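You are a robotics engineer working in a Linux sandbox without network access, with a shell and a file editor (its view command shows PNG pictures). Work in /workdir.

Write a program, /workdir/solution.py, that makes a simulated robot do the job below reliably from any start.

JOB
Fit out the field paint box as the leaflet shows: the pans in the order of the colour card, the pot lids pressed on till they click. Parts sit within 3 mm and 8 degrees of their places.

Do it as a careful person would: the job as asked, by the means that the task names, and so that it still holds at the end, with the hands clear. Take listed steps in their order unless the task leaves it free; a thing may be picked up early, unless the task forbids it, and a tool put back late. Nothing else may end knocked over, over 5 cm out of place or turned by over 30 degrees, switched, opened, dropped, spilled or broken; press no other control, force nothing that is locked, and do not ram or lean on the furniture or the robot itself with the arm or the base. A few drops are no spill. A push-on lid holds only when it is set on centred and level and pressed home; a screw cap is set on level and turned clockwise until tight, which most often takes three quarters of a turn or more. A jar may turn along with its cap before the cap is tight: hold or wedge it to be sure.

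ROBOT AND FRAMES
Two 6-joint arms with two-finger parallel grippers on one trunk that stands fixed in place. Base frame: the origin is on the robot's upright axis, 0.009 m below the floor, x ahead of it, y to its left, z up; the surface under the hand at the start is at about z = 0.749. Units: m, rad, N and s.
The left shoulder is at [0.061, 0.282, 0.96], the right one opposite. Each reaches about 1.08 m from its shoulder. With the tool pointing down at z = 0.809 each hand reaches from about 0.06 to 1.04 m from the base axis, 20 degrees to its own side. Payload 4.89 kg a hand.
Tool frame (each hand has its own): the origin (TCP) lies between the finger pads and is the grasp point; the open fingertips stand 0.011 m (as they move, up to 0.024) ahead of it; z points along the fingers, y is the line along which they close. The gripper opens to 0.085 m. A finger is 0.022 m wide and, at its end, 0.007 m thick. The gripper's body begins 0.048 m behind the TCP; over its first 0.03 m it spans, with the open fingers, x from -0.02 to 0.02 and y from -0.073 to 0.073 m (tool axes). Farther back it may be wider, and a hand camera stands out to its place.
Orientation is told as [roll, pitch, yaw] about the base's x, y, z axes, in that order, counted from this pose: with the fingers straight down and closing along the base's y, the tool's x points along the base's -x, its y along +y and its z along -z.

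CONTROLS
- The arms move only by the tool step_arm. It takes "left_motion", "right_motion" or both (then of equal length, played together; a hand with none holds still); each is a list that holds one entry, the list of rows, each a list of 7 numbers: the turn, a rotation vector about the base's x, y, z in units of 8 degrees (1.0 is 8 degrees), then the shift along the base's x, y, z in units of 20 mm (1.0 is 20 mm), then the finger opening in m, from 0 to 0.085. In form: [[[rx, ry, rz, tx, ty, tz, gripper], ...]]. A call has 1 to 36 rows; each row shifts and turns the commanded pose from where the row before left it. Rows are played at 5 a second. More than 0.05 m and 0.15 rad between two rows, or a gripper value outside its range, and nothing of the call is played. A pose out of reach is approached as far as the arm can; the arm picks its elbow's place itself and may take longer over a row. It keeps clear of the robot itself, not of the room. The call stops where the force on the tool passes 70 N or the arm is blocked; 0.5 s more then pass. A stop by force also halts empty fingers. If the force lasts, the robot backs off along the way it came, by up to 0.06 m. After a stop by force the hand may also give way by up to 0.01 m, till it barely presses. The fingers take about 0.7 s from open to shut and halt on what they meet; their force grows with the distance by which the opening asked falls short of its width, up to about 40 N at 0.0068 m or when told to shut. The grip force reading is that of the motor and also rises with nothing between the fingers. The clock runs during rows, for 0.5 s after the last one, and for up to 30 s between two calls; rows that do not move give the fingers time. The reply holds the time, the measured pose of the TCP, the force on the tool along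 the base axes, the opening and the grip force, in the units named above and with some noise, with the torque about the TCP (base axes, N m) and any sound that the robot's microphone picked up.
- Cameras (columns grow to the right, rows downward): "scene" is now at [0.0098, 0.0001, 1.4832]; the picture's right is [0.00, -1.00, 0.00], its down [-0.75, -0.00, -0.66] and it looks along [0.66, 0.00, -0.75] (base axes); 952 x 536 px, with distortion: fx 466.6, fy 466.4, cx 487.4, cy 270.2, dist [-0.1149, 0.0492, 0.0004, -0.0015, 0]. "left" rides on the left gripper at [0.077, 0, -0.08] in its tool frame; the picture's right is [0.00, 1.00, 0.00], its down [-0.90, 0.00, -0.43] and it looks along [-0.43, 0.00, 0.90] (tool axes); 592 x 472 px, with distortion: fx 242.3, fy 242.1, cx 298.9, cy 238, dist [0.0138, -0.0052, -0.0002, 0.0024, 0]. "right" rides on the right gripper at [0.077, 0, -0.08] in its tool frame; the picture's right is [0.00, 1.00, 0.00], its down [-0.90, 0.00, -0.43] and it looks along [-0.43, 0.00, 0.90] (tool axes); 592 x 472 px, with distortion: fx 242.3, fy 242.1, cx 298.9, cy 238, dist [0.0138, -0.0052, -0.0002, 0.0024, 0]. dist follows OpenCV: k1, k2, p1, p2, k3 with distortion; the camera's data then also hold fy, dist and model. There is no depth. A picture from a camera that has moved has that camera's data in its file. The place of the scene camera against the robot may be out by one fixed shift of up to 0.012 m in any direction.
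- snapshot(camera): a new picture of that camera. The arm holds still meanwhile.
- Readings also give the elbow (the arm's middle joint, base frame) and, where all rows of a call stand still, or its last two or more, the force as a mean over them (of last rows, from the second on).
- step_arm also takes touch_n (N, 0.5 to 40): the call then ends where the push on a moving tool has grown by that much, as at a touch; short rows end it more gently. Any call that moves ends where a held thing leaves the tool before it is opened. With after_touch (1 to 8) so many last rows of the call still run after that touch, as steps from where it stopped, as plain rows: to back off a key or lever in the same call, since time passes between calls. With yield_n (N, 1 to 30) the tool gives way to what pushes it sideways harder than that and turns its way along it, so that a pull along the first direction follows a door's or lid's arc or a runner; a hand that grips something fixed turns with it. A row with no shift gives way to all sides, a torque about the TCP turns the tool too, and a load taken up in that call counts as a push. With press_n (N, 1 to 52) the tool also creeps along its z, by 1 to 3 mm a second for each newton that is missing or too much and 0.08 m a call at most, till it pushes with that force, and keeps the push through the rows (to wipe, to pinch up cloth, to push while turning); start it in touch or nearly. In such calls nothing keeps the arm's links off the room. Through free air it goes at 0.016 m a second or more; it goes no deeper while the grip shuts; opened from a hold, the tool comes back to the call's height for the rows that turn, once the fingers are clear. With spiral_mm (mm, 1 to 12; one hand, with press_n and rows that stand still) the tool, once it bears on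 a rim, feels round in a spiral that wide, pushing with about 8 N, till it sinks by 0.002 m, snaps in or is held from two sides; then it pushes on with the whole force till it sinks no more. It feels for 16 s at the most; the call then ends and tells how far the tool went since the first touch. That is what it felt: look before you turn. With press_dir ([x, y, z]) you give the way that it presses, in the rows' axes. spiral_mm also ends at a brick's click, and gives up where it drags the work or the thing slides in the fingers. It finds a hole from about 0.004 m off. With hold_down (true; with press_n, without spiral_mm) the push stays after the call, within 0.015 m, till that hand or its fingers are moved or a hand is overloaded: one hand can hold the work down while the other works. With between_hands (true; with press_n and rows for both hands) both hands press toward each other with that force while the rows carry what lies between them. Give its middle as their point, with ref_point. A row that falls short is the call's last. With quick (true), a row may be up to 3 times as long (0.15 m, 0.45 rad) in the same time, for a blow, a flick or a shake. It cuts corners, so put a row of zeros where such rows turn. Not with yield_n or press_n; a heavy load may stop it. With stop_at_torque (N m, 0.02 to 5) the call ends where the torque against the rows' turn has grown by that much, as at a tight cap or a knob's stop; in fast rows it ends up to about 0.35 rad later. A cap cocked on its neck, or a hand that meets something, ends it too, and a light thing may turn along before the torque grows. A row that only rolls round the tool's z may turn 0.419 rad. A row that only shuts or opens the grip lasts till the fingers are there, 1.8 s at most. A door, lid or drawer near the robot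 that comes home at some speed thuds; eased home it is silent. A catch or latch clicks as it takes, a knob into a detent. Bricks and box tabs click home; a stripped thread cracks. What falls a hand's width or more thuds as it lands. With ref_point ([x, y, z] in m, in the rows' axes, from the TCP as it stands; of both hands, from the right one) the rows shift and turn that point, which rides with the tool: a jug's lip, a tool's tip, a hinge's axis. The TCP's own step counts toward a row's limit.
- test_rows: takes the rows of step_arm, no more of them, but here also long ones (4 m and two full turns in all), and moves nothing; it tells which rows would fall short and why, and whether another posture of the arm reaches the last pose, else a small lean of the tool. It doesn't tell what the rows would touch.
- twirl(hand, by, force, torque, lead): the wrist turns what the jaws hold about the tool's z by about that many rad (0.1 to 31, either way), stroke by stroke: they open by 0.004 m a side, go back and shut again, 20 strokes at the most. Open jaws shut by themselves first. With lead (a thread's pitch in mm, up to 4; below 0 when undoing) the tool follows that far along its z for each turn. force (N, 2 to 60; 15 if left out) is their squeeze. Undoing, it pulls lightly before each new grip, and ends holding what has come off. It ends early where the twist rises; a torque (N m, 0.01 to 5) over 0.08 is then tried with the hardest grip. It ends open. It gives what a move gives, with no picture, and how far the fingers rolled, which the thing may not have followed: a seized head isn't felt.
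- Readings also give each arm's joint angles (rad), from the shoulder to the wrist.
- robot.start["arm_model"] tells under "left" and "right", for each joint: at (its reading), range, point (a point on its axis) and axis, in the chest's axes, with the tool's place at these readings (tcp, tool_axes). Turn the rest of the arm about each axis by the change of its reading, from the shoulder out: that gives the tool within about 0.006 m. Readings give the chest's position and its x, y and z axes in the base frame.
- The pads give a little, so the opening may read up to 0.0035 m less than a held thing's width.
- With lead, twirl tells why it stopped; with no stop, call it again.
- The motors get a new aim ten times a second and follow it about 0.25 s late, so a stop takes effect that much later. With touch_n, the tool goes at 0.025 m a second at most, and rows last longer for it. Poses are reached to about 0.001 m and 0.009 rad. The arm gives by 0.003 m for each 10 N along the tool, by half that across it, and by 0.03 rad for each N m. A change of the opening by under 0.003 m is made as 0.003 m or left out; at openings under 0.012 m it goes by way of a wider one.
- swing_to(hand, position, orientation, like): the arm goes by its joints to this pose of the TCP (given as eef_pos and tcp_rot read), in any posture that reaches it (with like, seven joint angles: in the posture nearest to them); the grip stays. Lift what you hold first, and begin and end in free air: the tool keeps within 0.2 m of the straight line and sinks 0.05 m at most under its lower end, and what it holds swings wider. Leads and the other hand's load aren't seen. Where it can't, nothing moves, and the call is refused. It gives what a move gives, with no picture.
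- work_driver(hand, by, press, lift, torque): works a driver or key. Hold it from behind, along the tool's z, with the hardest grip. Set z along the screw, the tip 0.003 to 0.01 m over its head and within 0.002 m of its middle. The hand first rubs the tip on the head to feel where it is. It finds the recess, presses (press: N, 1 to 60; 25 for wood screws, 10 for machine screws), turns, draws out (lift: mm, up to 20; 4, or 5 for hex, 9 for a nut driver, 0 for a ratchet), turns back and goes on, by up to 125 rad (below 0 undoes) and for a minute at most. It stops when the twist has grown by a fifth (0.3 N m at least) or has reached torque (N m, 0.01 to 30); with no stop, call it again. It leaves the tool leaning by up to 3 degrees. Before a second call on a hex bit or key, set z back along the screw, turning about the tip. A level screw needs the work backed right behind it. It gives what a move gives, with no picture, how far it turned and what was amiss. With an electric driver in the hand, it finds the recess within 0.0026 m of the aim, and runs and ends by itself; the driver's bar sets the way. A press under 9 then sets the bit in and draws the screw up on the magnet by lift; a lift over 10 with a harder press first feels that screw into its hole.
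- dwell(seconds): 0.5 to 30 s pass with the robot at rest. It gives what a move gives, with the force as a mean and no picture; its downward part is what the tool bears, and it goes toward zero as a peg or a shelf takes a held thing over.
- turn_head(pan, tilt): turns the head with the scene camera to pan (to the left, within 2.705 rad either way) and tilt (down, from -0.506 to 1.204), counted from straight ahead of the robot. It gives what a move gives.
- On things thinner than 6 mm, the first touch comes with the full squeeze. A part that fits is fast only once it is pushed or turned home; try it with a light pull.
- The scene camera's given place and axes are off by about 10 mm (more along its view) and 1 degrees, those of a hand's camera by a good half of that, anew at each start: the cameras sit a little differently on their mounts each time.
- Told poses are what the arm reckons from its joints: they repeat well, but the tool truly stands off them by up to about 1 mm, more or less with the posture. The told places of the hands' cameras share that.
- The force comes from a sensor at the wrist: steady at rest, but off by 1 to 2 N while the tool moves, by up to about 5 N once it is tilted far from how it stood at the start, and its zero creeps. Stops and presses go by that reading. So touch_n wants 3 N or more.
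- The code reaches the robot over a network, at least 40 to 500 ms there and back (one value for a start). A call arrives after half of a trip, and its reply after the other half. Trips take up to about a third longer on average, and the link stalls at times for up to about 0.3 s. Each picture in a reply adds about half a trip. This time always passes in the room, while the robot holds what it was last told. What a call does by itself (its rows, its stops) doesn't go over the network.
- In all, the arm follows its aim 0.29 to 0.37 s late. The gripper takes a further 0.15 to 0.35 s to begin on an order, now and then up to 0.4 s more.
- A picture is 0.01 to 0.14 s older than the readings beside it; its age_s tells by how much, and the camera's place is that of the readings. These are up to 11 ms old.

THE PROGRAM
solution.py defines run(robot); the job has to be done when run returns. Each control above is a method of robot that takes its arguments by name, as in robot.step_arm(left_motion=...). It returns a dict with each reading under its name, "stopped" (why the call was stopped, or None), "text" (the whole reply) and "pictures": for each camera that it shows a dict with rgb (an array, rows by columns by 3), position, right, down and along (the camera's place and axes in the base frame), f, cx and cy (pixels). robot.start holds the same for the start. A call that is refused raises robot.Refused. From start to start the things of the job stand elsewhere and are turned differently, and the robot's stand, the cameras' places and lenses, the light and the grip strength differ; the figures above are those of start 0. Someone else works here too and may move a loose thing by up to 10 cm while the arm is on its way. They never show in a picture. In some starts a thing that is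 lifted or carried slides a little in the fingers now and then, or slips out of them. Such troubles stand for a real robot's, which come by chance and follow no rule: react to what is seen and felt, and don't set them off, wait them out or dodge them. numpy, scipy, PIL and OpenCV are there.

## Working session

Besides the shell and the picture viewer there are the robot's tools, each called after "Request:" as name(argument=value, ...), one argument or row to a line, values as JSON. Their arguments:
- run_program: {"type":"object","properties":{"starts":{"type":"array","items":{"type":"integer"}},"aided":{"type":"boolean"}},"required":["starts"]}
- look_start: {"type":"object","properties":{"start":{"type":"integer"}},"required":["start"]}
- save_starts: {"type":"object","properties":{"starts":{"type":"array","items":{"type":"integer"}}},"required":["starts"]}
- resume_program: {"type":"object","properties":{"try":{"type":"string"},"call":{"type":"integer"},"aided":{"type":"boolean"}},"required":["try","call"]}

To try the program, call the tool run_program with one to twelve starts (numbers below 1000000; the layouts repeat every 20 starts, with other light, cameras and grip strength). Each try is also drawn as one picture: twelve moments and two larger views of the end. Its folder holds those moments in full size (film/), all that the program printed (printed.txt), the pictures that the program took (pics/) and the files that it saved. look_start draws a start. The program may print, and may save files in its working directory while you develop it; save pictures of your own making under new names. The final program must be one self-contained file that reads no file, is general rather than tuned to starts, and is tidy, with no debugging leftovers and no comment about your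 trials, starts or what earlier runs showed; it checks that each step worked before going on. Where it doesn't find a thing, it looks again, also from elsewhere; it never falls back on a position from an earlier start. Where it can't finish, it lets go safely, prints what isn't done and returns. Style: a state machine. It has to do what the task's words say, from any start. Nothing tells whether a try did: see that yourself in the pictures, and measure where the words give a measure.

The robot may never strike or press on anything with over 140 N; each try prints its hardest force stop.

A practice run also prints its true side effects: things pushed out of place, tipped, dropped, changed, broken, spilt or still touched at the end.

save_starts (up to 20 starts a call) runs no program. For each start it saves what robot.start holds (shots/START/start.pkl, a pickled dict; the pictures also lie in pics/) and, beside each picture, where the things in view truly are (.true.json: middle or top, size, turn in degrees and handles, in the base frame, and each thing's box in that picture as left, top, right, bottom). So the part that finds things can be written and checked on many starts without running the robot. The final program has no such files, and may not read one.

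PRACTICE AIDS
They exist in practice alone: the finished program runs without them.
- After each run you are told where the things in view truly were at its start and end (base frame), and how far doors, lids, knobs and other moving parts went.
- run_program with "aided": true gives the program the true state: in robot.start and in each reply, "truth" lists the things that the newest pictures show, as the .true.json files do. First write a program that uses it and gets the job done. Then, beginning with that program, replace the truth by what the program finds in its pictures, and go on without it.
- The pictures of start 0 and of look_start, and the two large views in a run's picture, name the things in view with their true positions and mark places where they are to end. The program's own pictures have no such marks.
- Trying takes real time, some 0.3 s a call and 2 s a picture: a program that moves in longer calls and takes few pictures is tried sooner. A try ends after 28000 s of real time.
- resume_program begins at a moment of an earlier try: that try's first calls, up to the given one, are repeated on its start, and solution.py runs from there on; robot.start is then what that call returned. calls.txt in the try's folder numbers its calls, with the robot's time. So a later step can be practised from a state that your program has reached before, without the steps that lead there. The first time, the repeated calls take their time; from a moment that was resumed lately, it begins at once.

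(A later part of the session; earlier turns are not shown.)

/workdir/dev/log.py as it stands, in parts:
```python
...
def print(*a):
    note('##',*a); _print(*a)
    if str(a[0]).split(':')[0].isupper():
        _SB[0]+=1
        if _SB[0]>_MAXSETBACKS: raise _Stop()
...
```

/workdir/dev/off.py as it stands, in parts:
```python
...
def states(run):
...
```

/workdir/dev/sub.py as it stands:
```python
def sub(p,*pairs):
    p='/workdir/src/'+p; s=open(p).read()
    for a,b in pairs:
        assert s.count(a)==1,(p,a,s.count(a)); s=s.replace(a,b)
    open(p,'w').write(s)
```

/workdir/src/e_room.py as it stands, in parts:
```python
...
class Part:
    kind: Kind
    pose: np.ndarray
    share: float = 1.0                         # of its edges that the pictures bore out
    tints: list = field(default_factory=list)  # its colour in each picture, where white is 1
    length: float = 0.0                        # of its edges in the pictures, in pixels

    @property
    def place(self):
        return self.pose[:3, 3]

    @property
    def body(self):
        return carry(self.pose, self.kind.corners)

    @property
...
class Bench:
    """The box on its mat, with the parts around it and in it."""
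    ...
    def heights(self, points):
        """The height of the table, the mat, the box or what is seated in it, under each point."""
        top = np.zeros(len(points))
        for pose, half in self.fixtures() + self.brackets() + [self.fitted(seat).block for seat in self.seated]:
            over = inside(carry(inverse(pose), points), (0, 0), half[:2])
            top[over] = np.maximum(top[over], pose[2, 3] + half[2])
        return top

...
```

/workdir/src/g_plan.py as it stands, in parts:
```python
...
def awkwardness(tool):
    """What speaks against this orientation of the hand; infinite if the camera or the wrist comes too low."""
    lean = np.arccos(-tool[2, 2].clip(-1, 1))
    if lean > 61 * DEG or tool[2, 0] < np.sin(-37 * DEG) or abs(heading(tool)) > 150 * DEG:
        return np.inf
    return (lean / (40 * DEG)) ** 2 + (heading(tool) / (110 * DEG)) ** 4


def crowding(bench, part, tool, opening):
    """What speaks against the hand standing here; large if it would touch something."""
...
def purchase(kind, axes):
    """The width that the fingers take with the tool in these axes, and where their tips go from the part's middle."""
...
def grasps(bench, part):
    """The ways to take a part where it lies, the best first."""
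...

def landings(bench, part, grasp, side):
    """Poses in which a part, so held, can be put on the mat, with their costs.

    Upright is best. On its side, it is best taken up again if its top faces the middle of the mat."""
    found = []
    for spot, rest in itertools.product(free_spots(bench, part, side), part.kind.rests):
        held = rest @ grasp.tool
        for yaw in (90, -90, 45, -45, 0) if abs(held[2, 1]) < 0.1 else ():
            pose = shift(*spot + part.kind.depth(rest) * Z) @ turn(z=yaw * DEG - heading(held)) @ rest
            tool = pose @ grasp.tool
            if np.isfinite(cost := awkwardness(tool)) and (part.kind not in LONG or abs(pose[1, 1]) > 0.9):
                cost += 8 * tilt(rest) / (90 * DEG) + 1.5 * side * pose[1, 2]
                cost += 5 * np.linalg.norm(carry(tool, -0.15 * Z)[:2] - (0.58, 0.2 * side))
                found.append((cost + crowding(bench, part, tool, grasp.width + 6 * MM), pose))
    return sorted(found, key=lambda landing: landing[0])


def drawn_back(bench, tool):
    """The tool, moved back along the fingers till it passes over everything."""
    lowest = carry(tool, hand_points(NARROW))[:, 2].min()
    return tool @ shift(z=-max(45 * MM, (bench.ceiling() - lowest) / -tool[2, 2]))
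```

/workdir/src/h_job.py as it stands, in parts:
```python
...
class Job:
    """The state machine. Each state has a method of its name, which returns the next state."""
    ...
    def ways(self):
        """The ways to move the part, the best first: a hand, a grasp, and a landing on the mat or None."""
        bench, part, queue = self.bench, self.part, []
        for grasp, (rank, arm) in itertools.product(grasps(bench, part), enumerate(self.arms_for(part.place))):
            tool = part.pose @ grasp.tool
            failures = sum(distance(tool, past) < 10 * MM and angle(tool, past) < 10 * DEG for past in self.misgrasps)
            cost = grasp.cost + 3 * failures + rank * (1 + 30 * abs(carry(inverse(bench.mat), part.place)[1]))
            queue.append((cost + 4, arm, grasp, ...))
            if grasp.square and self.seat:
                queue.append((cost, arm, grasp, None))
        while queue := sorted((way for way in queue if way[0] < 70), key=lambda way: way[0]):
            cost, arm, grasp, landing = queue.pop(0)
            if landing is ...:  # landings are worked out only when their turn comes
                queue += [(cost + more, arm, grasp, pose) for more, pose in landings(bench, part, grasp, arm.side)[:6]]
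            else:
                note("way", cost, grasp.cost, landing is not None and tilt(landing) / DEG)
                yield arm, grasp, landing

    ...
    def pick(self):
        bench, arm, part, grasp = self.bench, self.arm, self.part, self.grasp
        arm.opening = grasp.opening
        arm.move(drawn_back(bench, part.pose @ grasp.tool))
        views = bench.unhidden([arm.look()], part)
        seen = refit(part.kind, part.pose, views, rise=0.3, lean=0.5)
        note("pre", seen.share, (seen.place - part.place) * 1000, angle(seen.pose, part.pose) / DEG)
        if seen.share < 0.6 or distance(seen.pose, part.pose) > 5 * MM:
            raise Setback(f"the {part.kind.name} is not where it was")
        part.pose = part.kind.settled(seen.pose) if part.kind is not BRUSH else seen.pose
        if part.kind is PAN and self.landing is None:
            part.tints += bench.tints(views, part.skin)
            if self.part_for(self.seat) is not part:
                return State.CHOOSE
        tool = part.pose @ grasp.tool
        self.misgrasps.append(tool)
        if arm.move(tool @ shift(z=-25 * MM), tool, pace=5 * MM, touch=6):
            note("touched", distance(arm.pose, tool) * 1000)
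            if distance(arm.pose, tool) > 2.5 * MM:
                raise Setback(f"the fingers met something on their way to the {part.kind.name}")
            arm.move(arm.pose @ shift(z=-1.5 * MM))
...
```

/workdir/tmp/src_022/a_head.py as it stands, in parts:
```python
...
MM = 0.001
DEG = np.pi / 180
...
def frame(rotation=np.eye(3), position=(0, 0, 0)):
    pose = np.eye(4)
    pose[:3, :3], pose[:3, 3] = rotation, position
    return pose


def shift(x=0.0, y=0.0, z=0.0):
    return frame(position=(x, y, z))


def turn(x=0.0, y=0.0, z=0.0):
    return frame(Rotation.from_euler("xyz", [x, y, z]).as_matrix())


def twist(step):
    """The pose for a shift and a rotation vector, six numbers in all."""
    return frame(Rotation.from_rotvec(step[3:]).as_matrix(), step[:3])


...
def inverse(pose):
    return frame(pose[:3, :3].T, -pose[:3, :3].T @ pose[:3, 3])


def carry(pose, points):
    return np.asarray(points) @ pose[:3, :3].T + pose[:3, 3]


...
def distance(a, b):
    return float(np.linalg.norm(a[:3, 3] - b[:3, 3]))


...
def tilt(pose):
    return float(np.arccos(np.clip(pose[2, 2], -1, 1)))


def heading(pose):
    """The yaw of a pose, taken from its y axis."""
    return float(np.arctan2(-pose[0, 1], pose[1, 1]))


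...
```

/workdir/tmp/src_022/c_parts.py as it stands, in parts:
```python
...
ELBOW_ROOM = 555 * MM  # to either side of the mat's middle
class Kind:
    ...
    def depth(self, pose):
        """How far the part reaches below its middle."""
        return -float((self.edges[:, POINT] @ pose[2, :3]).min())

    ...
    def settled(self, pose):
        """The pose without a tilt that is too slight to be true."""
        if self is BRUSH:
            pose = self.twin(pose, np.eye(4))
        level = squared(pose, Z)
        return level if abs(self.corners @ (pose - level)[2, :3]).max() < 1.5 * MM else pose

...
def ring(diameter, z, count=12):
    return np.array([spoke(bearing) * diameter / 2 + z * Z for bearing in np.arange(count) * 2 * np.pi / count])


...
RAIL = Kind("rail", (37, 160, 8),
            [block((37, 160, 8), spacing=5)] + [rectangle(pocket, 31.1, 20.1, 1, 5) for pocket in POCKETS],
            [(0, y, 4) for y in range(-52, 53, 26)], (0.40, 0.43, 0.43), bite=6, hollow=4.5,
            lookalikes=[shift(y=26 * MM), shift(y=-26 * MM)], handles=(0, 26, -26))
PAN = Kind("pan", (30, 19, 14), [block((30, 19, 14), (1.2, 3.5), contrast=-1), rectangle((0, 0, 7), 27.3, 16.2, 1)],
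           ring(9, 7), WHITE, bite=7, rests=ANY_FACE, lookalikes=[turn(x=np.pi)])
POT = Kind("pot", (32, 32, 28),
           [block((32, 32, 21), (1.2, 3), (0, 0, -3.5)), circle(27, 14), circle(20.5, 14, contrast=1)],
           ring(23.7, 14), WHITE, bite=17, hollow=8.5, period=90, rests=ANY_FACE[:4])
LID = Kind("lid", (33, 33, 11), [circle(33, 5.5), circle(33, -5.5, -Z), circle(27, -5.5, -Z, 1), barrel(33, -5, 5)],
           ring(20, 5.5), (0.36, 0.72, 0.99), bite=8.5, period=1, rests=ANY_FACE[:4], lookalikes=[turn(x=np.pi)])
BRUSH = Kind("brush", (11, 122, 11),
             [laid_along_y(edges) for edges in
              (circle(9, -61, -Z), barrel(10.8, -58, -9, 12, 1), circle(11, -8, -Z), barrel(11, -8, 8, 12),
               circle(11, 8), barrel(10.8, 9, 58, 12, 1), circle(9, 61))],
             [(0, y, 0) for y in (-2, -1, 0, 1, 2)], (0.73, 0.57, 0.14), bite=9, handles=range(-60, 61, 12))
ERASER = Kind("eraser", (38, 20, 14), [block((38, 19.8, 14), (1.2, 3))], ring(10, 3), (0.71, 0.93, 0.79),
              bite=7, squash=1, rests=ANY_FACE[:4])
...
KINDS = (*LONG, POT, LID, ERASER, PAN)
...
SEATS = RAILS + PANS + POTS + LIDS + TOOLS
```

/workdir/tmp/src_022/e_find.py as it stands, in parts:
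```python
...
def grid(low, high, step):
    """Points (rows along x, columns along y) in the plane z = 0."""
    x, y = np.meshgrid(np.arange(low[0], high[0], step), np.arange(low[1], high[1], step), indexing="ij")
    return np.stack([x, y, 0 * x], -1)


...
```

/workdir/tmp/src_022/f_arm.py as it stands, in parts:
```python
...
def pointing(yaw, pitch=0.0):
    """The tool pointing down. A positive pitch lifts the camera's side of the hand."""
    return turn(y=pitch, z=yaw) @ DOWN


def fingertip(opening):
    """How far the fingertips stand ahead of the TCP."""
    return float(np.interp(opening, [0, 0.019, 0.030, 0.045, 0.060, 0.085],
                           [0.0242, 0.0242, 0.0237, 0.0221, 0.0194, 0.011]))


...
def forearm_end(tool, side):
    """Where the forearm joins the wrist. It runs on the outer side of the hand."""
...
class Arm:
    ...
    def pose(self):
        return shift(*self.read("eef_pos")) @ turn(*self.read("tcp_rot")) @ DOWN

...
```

View /workdir/tmp/a.png

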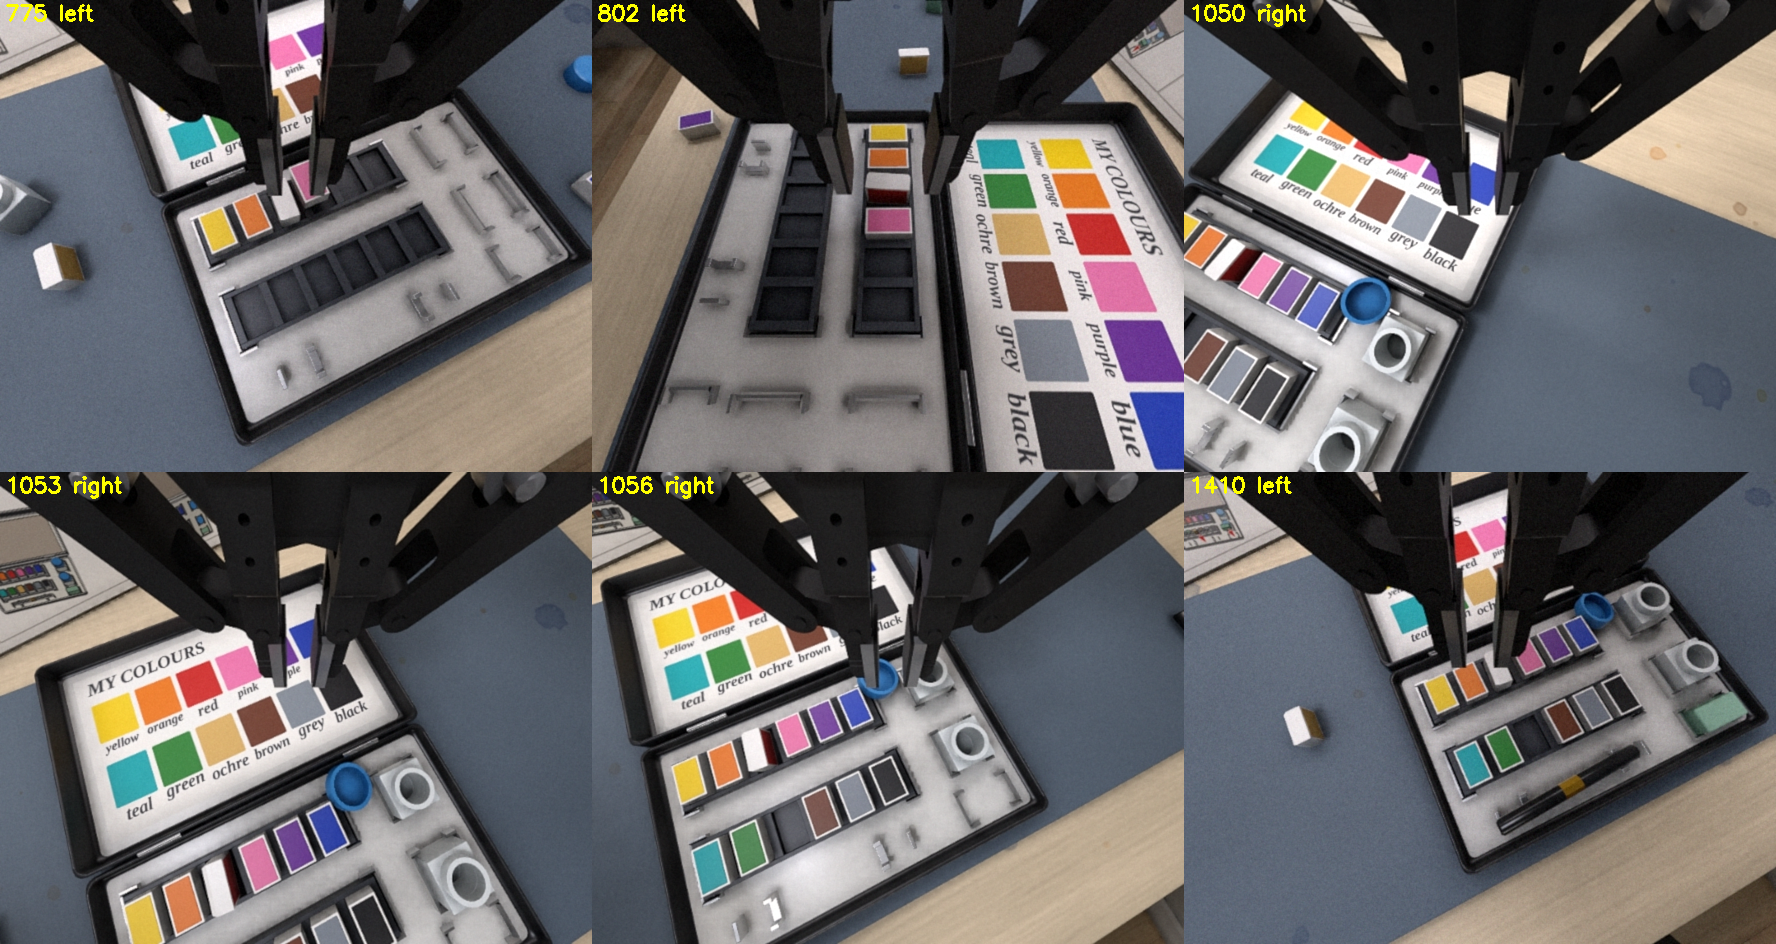

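```bash
cd /workdir/dev && export OMP_NUM_THREADS=1 && cat > mc.py <<'E'
"""planner monte carlo: number of stopovers till a tipped part is upright"""
from off import *
import off
from types import SimpleNamespace as NS
off.note=lambda *a: None
def benches():
    out=[]
    for d in sorted(glob.glob('/workdir/runs/01[56]*')+glob.glob('/workdir/runs/02[25]*')):
        with open(d+'/states.pkl','rb') as f:
            while True:
                s=pickle.load(f)
                if s['seat']: break
        out.append(s)
    return out
K={k.name:k for k in KINDS}
def make(s,nseated,rng):
    B=Bench(s['box']); B.mat=s['mat']; B.loose=[Part(K[k],p,sh,t) for k,p,sh,t in s['loose']]; rng.shuffle(B.loose)
    for seat in SEATS[:nseated]:
        B.seated.append(seat); q=next((p for p in B.loose if p.kind is seat.kind),None)
        if q: B.loose.remove(q)
    return B
def ok(B,side,*path):
    ends=carry(inverse(B.mat),[forearm_end(t,side) for t in path])
    return abs(ends[:,1]).max()<ELBOW_ROOM and all(0.2<np.linalg.norm(carry(t,-0.242*Z)-(0.06,0.42*side,0.96))<0.88 for t in path)
def plan(B,p):
    j=Job.__new__(Job); j.bench,j.part,j.seat,j.misgrasps=B,p,None,[]; j.arms=[NS(side=1),NS(side=-1)]
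    for arm,g,l in j.ways():
        t=p.pose@g.tool
        if ok(B,arm.side,drawn_back(B,t),t,shift(z=.05)@l@g.tool,l@g.tool): return l
if __name__=='__main__':
    rng=np.random.default_rng(int(sys.argv[1])); res=Counter()
    for s in benches()[int(sys.argv[1])%2::2]:
        for kind,ns,rest in ((PAN,2,2),(PAN,8,1),(PAN,12,4),(POT,14,2),(LID,16,1),(LID,17,1),(ERASER,19,2)):
            B=make(s,ns,rng); p=next((p for p in B.loose if p.kind is kind and tilt(p.pose)<.05),None)
            if p is None: continue
            R=kind.rests[rest]; p.pose=shift(z=kind.depth(R)-kind.size[2]/2)@p.pose@R; n=0
            while not p.upright and n<7:
                l=plan(B,p)
                if l is None: n=99; break
                p.pose=l; n+=1
                if hasattr(p,'stops'): p.stops.append(l)
            res[kind.name,rest,n]+=1
    print(sorted(res.items()))
E
time (python3 mc.py 0 > ../tmp/m0 & python3 mc.py 1 > ../tmp/m1; wait); cat ../tmp/m0 ../tmp/m1
```

```text
[(('eraser', 2, 1), 1), (('eraser', 2, 2), 6), (('eraser', 2, 7), 2), (('lid', 1, 2), 9), (('lid', 1, 3), 6), (('lid', 1, 7), 2), (('pan', 1, 2), 8), (('pan', 1, 3), 1), (('pan', 2, 1), 5), (('pan', 2, 2), 4), (('pan', 4, 1), 9), (('pot', 2, 1), 3), (('pot', 2, 2), 6)]
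[(('eraser', 2, 1), 3), (('eraser', 2, 2), 3), (('eraser', 2, 7), 3), (('lid', 1, 2), 16), (('lid', 1, 3), 1), (('pan', 1, 2), 9), (('pan', 2, 1), 4), (('pan', 2, 2), 4), (('pan', 2, 7), 1), (('pan', 4, 1), 8), (('pan', 4, 2), 1), (('pot', 2, 1), 4), (('pot', 2, 2), 5)]
real	7m32.877s
user	12m27.765s
sys	0m0.104s
```

```bash
cd /workdir/dev && export OMP_NUM_THREADS=1 && python3 - <<'E'
from sub import sub
sub('e_room.py',("""    length: float = 0.0                        # of its edges in the pictures, in pixels
""","""    length: float = 0.0                        # of its edges in the pictures, in pixels
    stops: list = field(default_factory=list)  # the poses in which it was set aside
"""))
sub('g_plan.py',('''def landings(bench, part, grasp, side):
    """Poses in which a part, so held, can be put on the mat, with their costs.

    Upright is best. On its side, it is best taken up again if its top faces the middle of the mat."""
''','''def prospect(bench, part, pose, side):
    """What speaks against a part being set aside in this pose.

    Upright is best. On its side, its top should face the mat's middle, with room there for a leaning hand."""
    top = pose[:3, 2]
    cost = 8 * tilt(pose) / (90 * DEG) + 1.5 * side * top[1]
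    cost += 6 * sum(distance(pose, stop) < 20 * MM and top @ stop[:3, 2] > 0.9 for stop in part.stops)
    if abs(top[2]) < 0.5:
        axes = frame(pose[:3, :3].T) @ pointing(np.arctan2(top[1], top[0]), 55 * DEG)
        width, tips = purchase(part.kind, axes)
        tool = pose @ axes @ tips @ shift(z=-fingertip(width))
        cost += min(8.0, awkwardness(tool) + crowding(bench, part, tool, width + 9 * MM))
    return cost


def landings(bench, part, grasp, side):
    """Poses in which a part, so held, can be put on the mat, with their costs."""
'''),('''                cost += 8 * tilt(rest) / (90 * DEG) + 1.5 * side * pose[1, 2]
''','''                cost += prospect(bench, part, pose, side)
'''))
sub('h_job.py',('''        part.pose = part.kind.settled(seen.pose)
        if part.shows_paint:
''','''        part.pose = part.kind.settled(seen.pose)
        part.stops.append(part.pose)
        if part.shows_paint:
'''))
E
time (python3 mc.py 0 > ../tmp/m0 & python3 mc.py 1 > ../tmp/m1; wait); cat ../tmp/m0 ../tmp/m1
```

```text
Still running in the background as job /tmp/bash_jobs.1000/4edebe933714 (pid 7142).
```

```bash
cat /tmp/bash_jobs.1000/4edebe933714/std*
```

```text
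real	16m57.634s
user	33m11.860s
sys	0m0.155s
[(('eraser', 2, 1), 1), (('eraser', 2, 2), 8), (('lid', 1, 5), 12), (('lid', 1, 6), 4), (('lid', 1, 7), 1), (('pan', 1, 2), 9), (('pan', 2, 1), 5), (('pan', 2, 2), 4), (('pan', 4, 1), 9), (('pot', 2, 1), 4), (('pot', 2, 2), 5)]
[(('eraser', 2, 1), 4), (('eraser', 2, 2), 5), (('lid', 1, 5), 17), (('pan', 1, 2), 9), (('pan', 2, 1), 4), (('pan', 2, 2), 5), (('pan', 4, 1), 8), (('pan', 4, 2), 1), (('pot', 2, 1), 4), (('pot', 2, 2), 5)]
```

```bash
cd /workdir/dev && export OMP_NUM_THREADS=1 && cat > t3.py <<'E'
from mc import *
s=benches()[0]; rng=np.random.default_rng(0); B=make(s,0,rng); B.loose=[]
for kind,R in ((LID,turn(x=90*DEG)),(PAN,turn(x=90*DEG)),(POT,turn(x=90*DEG)),(ERASER,turn(x=90*DEG)),(PAN,turn(z=-90*DEG)@turn(y=90*DEG))):
    pose=B.mat@shift(0,.33,kind.depth(R))@R; p=Part(kind,pose); B.loose=[p]; print(kind.name,pose[:3,2],prospect(B,p,pose,1)-6.5)
    for g in grasps(B,p):
        if g.cost>12: break
        t=p.pose@g.tool; L=[c for c,l in landings(B,p,g,1) if tilt(l)<.1]
        if L: print('  ',round(g.cost,2),'lean',round(180-tilt(t)/DEG),'yaw',round(heading(t)/DEG),'dir',t[:3,2],'tcp',(t[:3,3]-pose[:3,3])*1000,round(L[0],1))
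E
python3 t3.py
```

```text
lid [-0. -1.  0.] 8.000014957744124
   1.21 lean 35 yaw 90 dir [ 0.    0.57 -0.82] tcp [ -0.08 -17.85  12.38] 3.9
   4.6 lean 55 yaw -90 dir [ 0.    0.82 -0.57] tcp [ -0.1  -23.46   7.25] 0.9
pan [-0. -1.  0.] 2.343883009721665
   1.21 lean 35 yaw 90 dir [ 0.    0.57 -0.82] tcp [ -0.07 -15.2   21.71] 17.5
   2.34 lean 55 yaw -90 dir [ 0.    0.82 -0.57] tcp [ -0.09 -21.2   14.85] 0.9
pot [-0. -1.  0.] 2.343883009721665
   1.21 lean 35 yaw 90 dir [ 0.    0.57 -0.82] tcp [ -0.06 -13.51  19.3 ] 2.4
   2.34 lean 55 yaw -90 dir [ 0.    0.82 -0.57] tcp [ -0.09 -19.4   13.59] 1.1
eraser [-0. -1.  0.] 2.343883009721665
   1.21 lean 35 yaw 90 dir [ 0.    0.57 -0.82] tcp [ -0.07 -14.9   21.27] 14.7
   2.34 lean 55 yaw -90 dir [ 0.    0.82 -0.57] tcp [ -0.09 -20.69  14.49] 0.9
pan [-0. -1.  0.] 2.343883009721665
   1.21 lean 35 yaw 90 dir [ 0.    0.57 -0.82] tcp [ -0.08 -18.07  25.81] 2.5
   2.34 lean 55 yaw -90 dir [ 0.    0.82 -0.57] tcp [ -0.11 -24.2   16.94] 0.9
```

```bash
cd /workdir/dev && export OMP_NUM_THREADS=1 && python3 - <<'E'
from sub import sub
sub('g_plan.py',('''    cost = 8 * tilt(pose) / (90 * DEG) + 1.5 * side * top[1]
''','''    cost = 6 * (tilt(pose) / (90 * DEG)) ** 2 + 1.5 * side * top[1]
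'''),("tips @ shift(z=-fingertip(width))\n        cost += min(8.0","tips @ shift(z=-3 * MM - fingertip(width))\n        cost += min(8.0"))
E
time (timeout 570 python3 mc.py 0 > ../tmp/m0 & timeout 570 python3 mc.py 1 > ../tmp/m1; wait); cat ../tmp/m0 ../tmp/m1
```

```text
[(('eraser', 2, 1), 1), (('eraser', 2, 2), 8), (('lid', 1, 2), 14), (('lid', 1, 3), 3), (('pan', 1, 2), 9), (('pan', 2, 1), 5), (('pan', 2, 2), 4), (('pan', 4, 1), 9), (('pot', 2, 1), 3), (('pot', 2, 2), 6)]
[(('eraser', 2, 1), 3), (('eraser', 2, 2), 6), (('lid', 1, 2), 16), (('lid', 1, 3), 1), (('pan', 1, 2), 9), (('pan', 2, 1), 4), (('pan', 2, 2), 5), (('pan', 4, 1), 8), (('pan', 4, 2), 1), (('pot', 2, 1), 4), (('pot', 2, 2), 5)]
real	5m7.045s
user	10m8.528s
sys	0m0.075s
```

```bash
cd /workdir/dev && export OMP_NUM_THREADS=1 && cat > mw.py <<'E'
"""monte carlo of drops in the box: best grasp cost"""
from mc import *
def surface(kind):
    h=kind.size/2; ax=[np.linspace(-a,a,max(2,int(2*a/.0025))) for a in h]
    P=np.stack(np.meshgrid(*ax),-1).reshape(-1,3)
    if kind is LID:
        rim=np.vstack([ring(33,z,40) for z in (-5.5,0,5.5)])*MM
        return np.vstack([rim,P[(np.hypot(P[:,0],P[:,1])<h[0])&(abs(P[:,2])>h[2]-1e-6)]])
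    if kind is BRUSH: return np.vstack([np.roll(ring(11,y,10),-1,1) for y in range(-61,62,3)])*MM
    return P[(abs(P)>h-1e-6).any(1)]
def drop(B,kind,pose,rng,H):
    P=surface(kind)
    def z(p):
        q=P@p[:3,:3].T; ij=((q[:,:2]+p[:2,3]+.3)/MM).round().astype(int); return (H[ij[:,0],ij[:,1]]-q[:,2]).max()
    cur=z(pose); xy=pose[:2,3].copy()
    for i in range(1500):
        d=rng.normal(size=6)*[.5*MM,.5*MM,0,2*DEG,2*DEG,.3*DEG]*rng.choice([.3,1])
        t=frame(twist(d)[:3,:3]@pose[:3,:3],pose[:3,3]+d[:3]); zz=z(t)
        if zz<cur-0.12*np.linalg.norm(d[:2]): pose,cur=t,zz
    pose[2,3]=cur; return B.box@pose
if __name__=='__main__':
    rng=np.random.default_rng(int(sys.argv[1])); S=benches(); out=[]
    for kind,nss in ((PAN,range(2,14)),(POT,(14,15)),(LID,(16,17)),(BRUSH,(18,)),(ERASER,(19,)),(RAIL,(0,1))):
        C=[]
        for i in range(40):
            ns=rng.choice(nss); B=make(S[rng.integers(len(S))],ns,rng)
            G=grid((-.3,-.3),(.4,.3),MM); H=(B.heights(carry(B.box,G.reshape(-1,3)))-B.box[2,3]).reshape(G.shape[:2])
            goal=SEATS[ns].pose
            while True:
                src=np.array([rng.uniform(-.13,.08) if kind is PAN else rng.uniform(0,.26),rng.choice([-1,1])*rng.uniform(.18,.4),0]); u=rng.uniform()
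                at=goal[:3,3]*u+src*(1-u)
                if abs(at[1])<.15 and at[0]>-.1: break
            pose=drop(B,kind,frame(goal[:3,:3],at)@turn(z=(1-u)*rng.uniform(-2,2)),rng,H)
            p=Part(kind,pose); B.loose.append(p); g=grasps(B,p); C.append(g[0].cost); out.append((kind.name,ns,B.box,B.mat,pose,g[0].cost))
        print(kind.name,np.sort(C)[-14:].round(),flush=True)
    pickle.dump(out,open(f'/workdir/tmp/mw{sys.argv[1]}.pkl','wb'))
E
time (timeout 570 python3 mw.py 0 > ../tmp/m0 & timeout 570 python3 mw.py 1 > ../tmp/m1; wait); cat ../tmp/m0 ../tmp/m1
```

```text
pan [0. 0. 0. 0. 0. 0. 0. 1. 1. 1. 2. 2. 2. 4.]
pot [0. 0. 0. 0. 0. 0. 0. 0. 0. 0. 0. 0. 1. 1.]
lid [0. 0. 0. 0. 0. 0. 0. 0. 0. 1. 1. 1. 1. 8.]
brush [  3.   4.   5.   5.   5.   6.   6.   7.  10.  33.  35.  39. 104. 201.]
eraser [1. 1. 1. 1. 1. 1. 1. 1. 2. 2. 2. 3. 4. 6.]
rail [ 0.  0.  0.  0.  0.  1.  1.  2.  3.  5.  5. 12. 12. 12.]
pan [0. 0. 0. 0. 0. 0. 0. 0. 0. 1. 1. 1. 2. 3.]
pot [0. 0. 0. 0. 0. 0. 0. 0. 0. 0. 0. 0. 0. 0.]
lid [ 0.  0.  0.  0.  0.  0.  0.  0.  0.  0.  1.  1.  3. 34.]
brush [  4.   4.   4.   4.   4.   5.   6.   6.   6.   7.  12.  28.  33. 141.]
eraser [0. 0. 0. 0. 1. 1. 1. 1. 1. 1. 1. 2. 2. 2.]
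rail [ 1.  1.  1.  2.  2.  2.  4.  5.  6.  6.  6. 11. 12. 12.]
real	4m41.137s
user	9m9.258s
sys	0m9.953s
```

```bash
cd /workdir/dev && python3 - <<'E'
from sub import sub
sub('h_job.py',("way[0] < 70","way[0] < 100"))
E
cd /workdir && ./build.sh final && python3 dev/lint.py; awk 'length>120' solution.py; ./build.sh 1500 20; cp -r src tmp/src_026
```

```text
1614 solution.py
unused local recalibrate tints
unused local recalibrate tints
undefined set()
1686 solution.py
```

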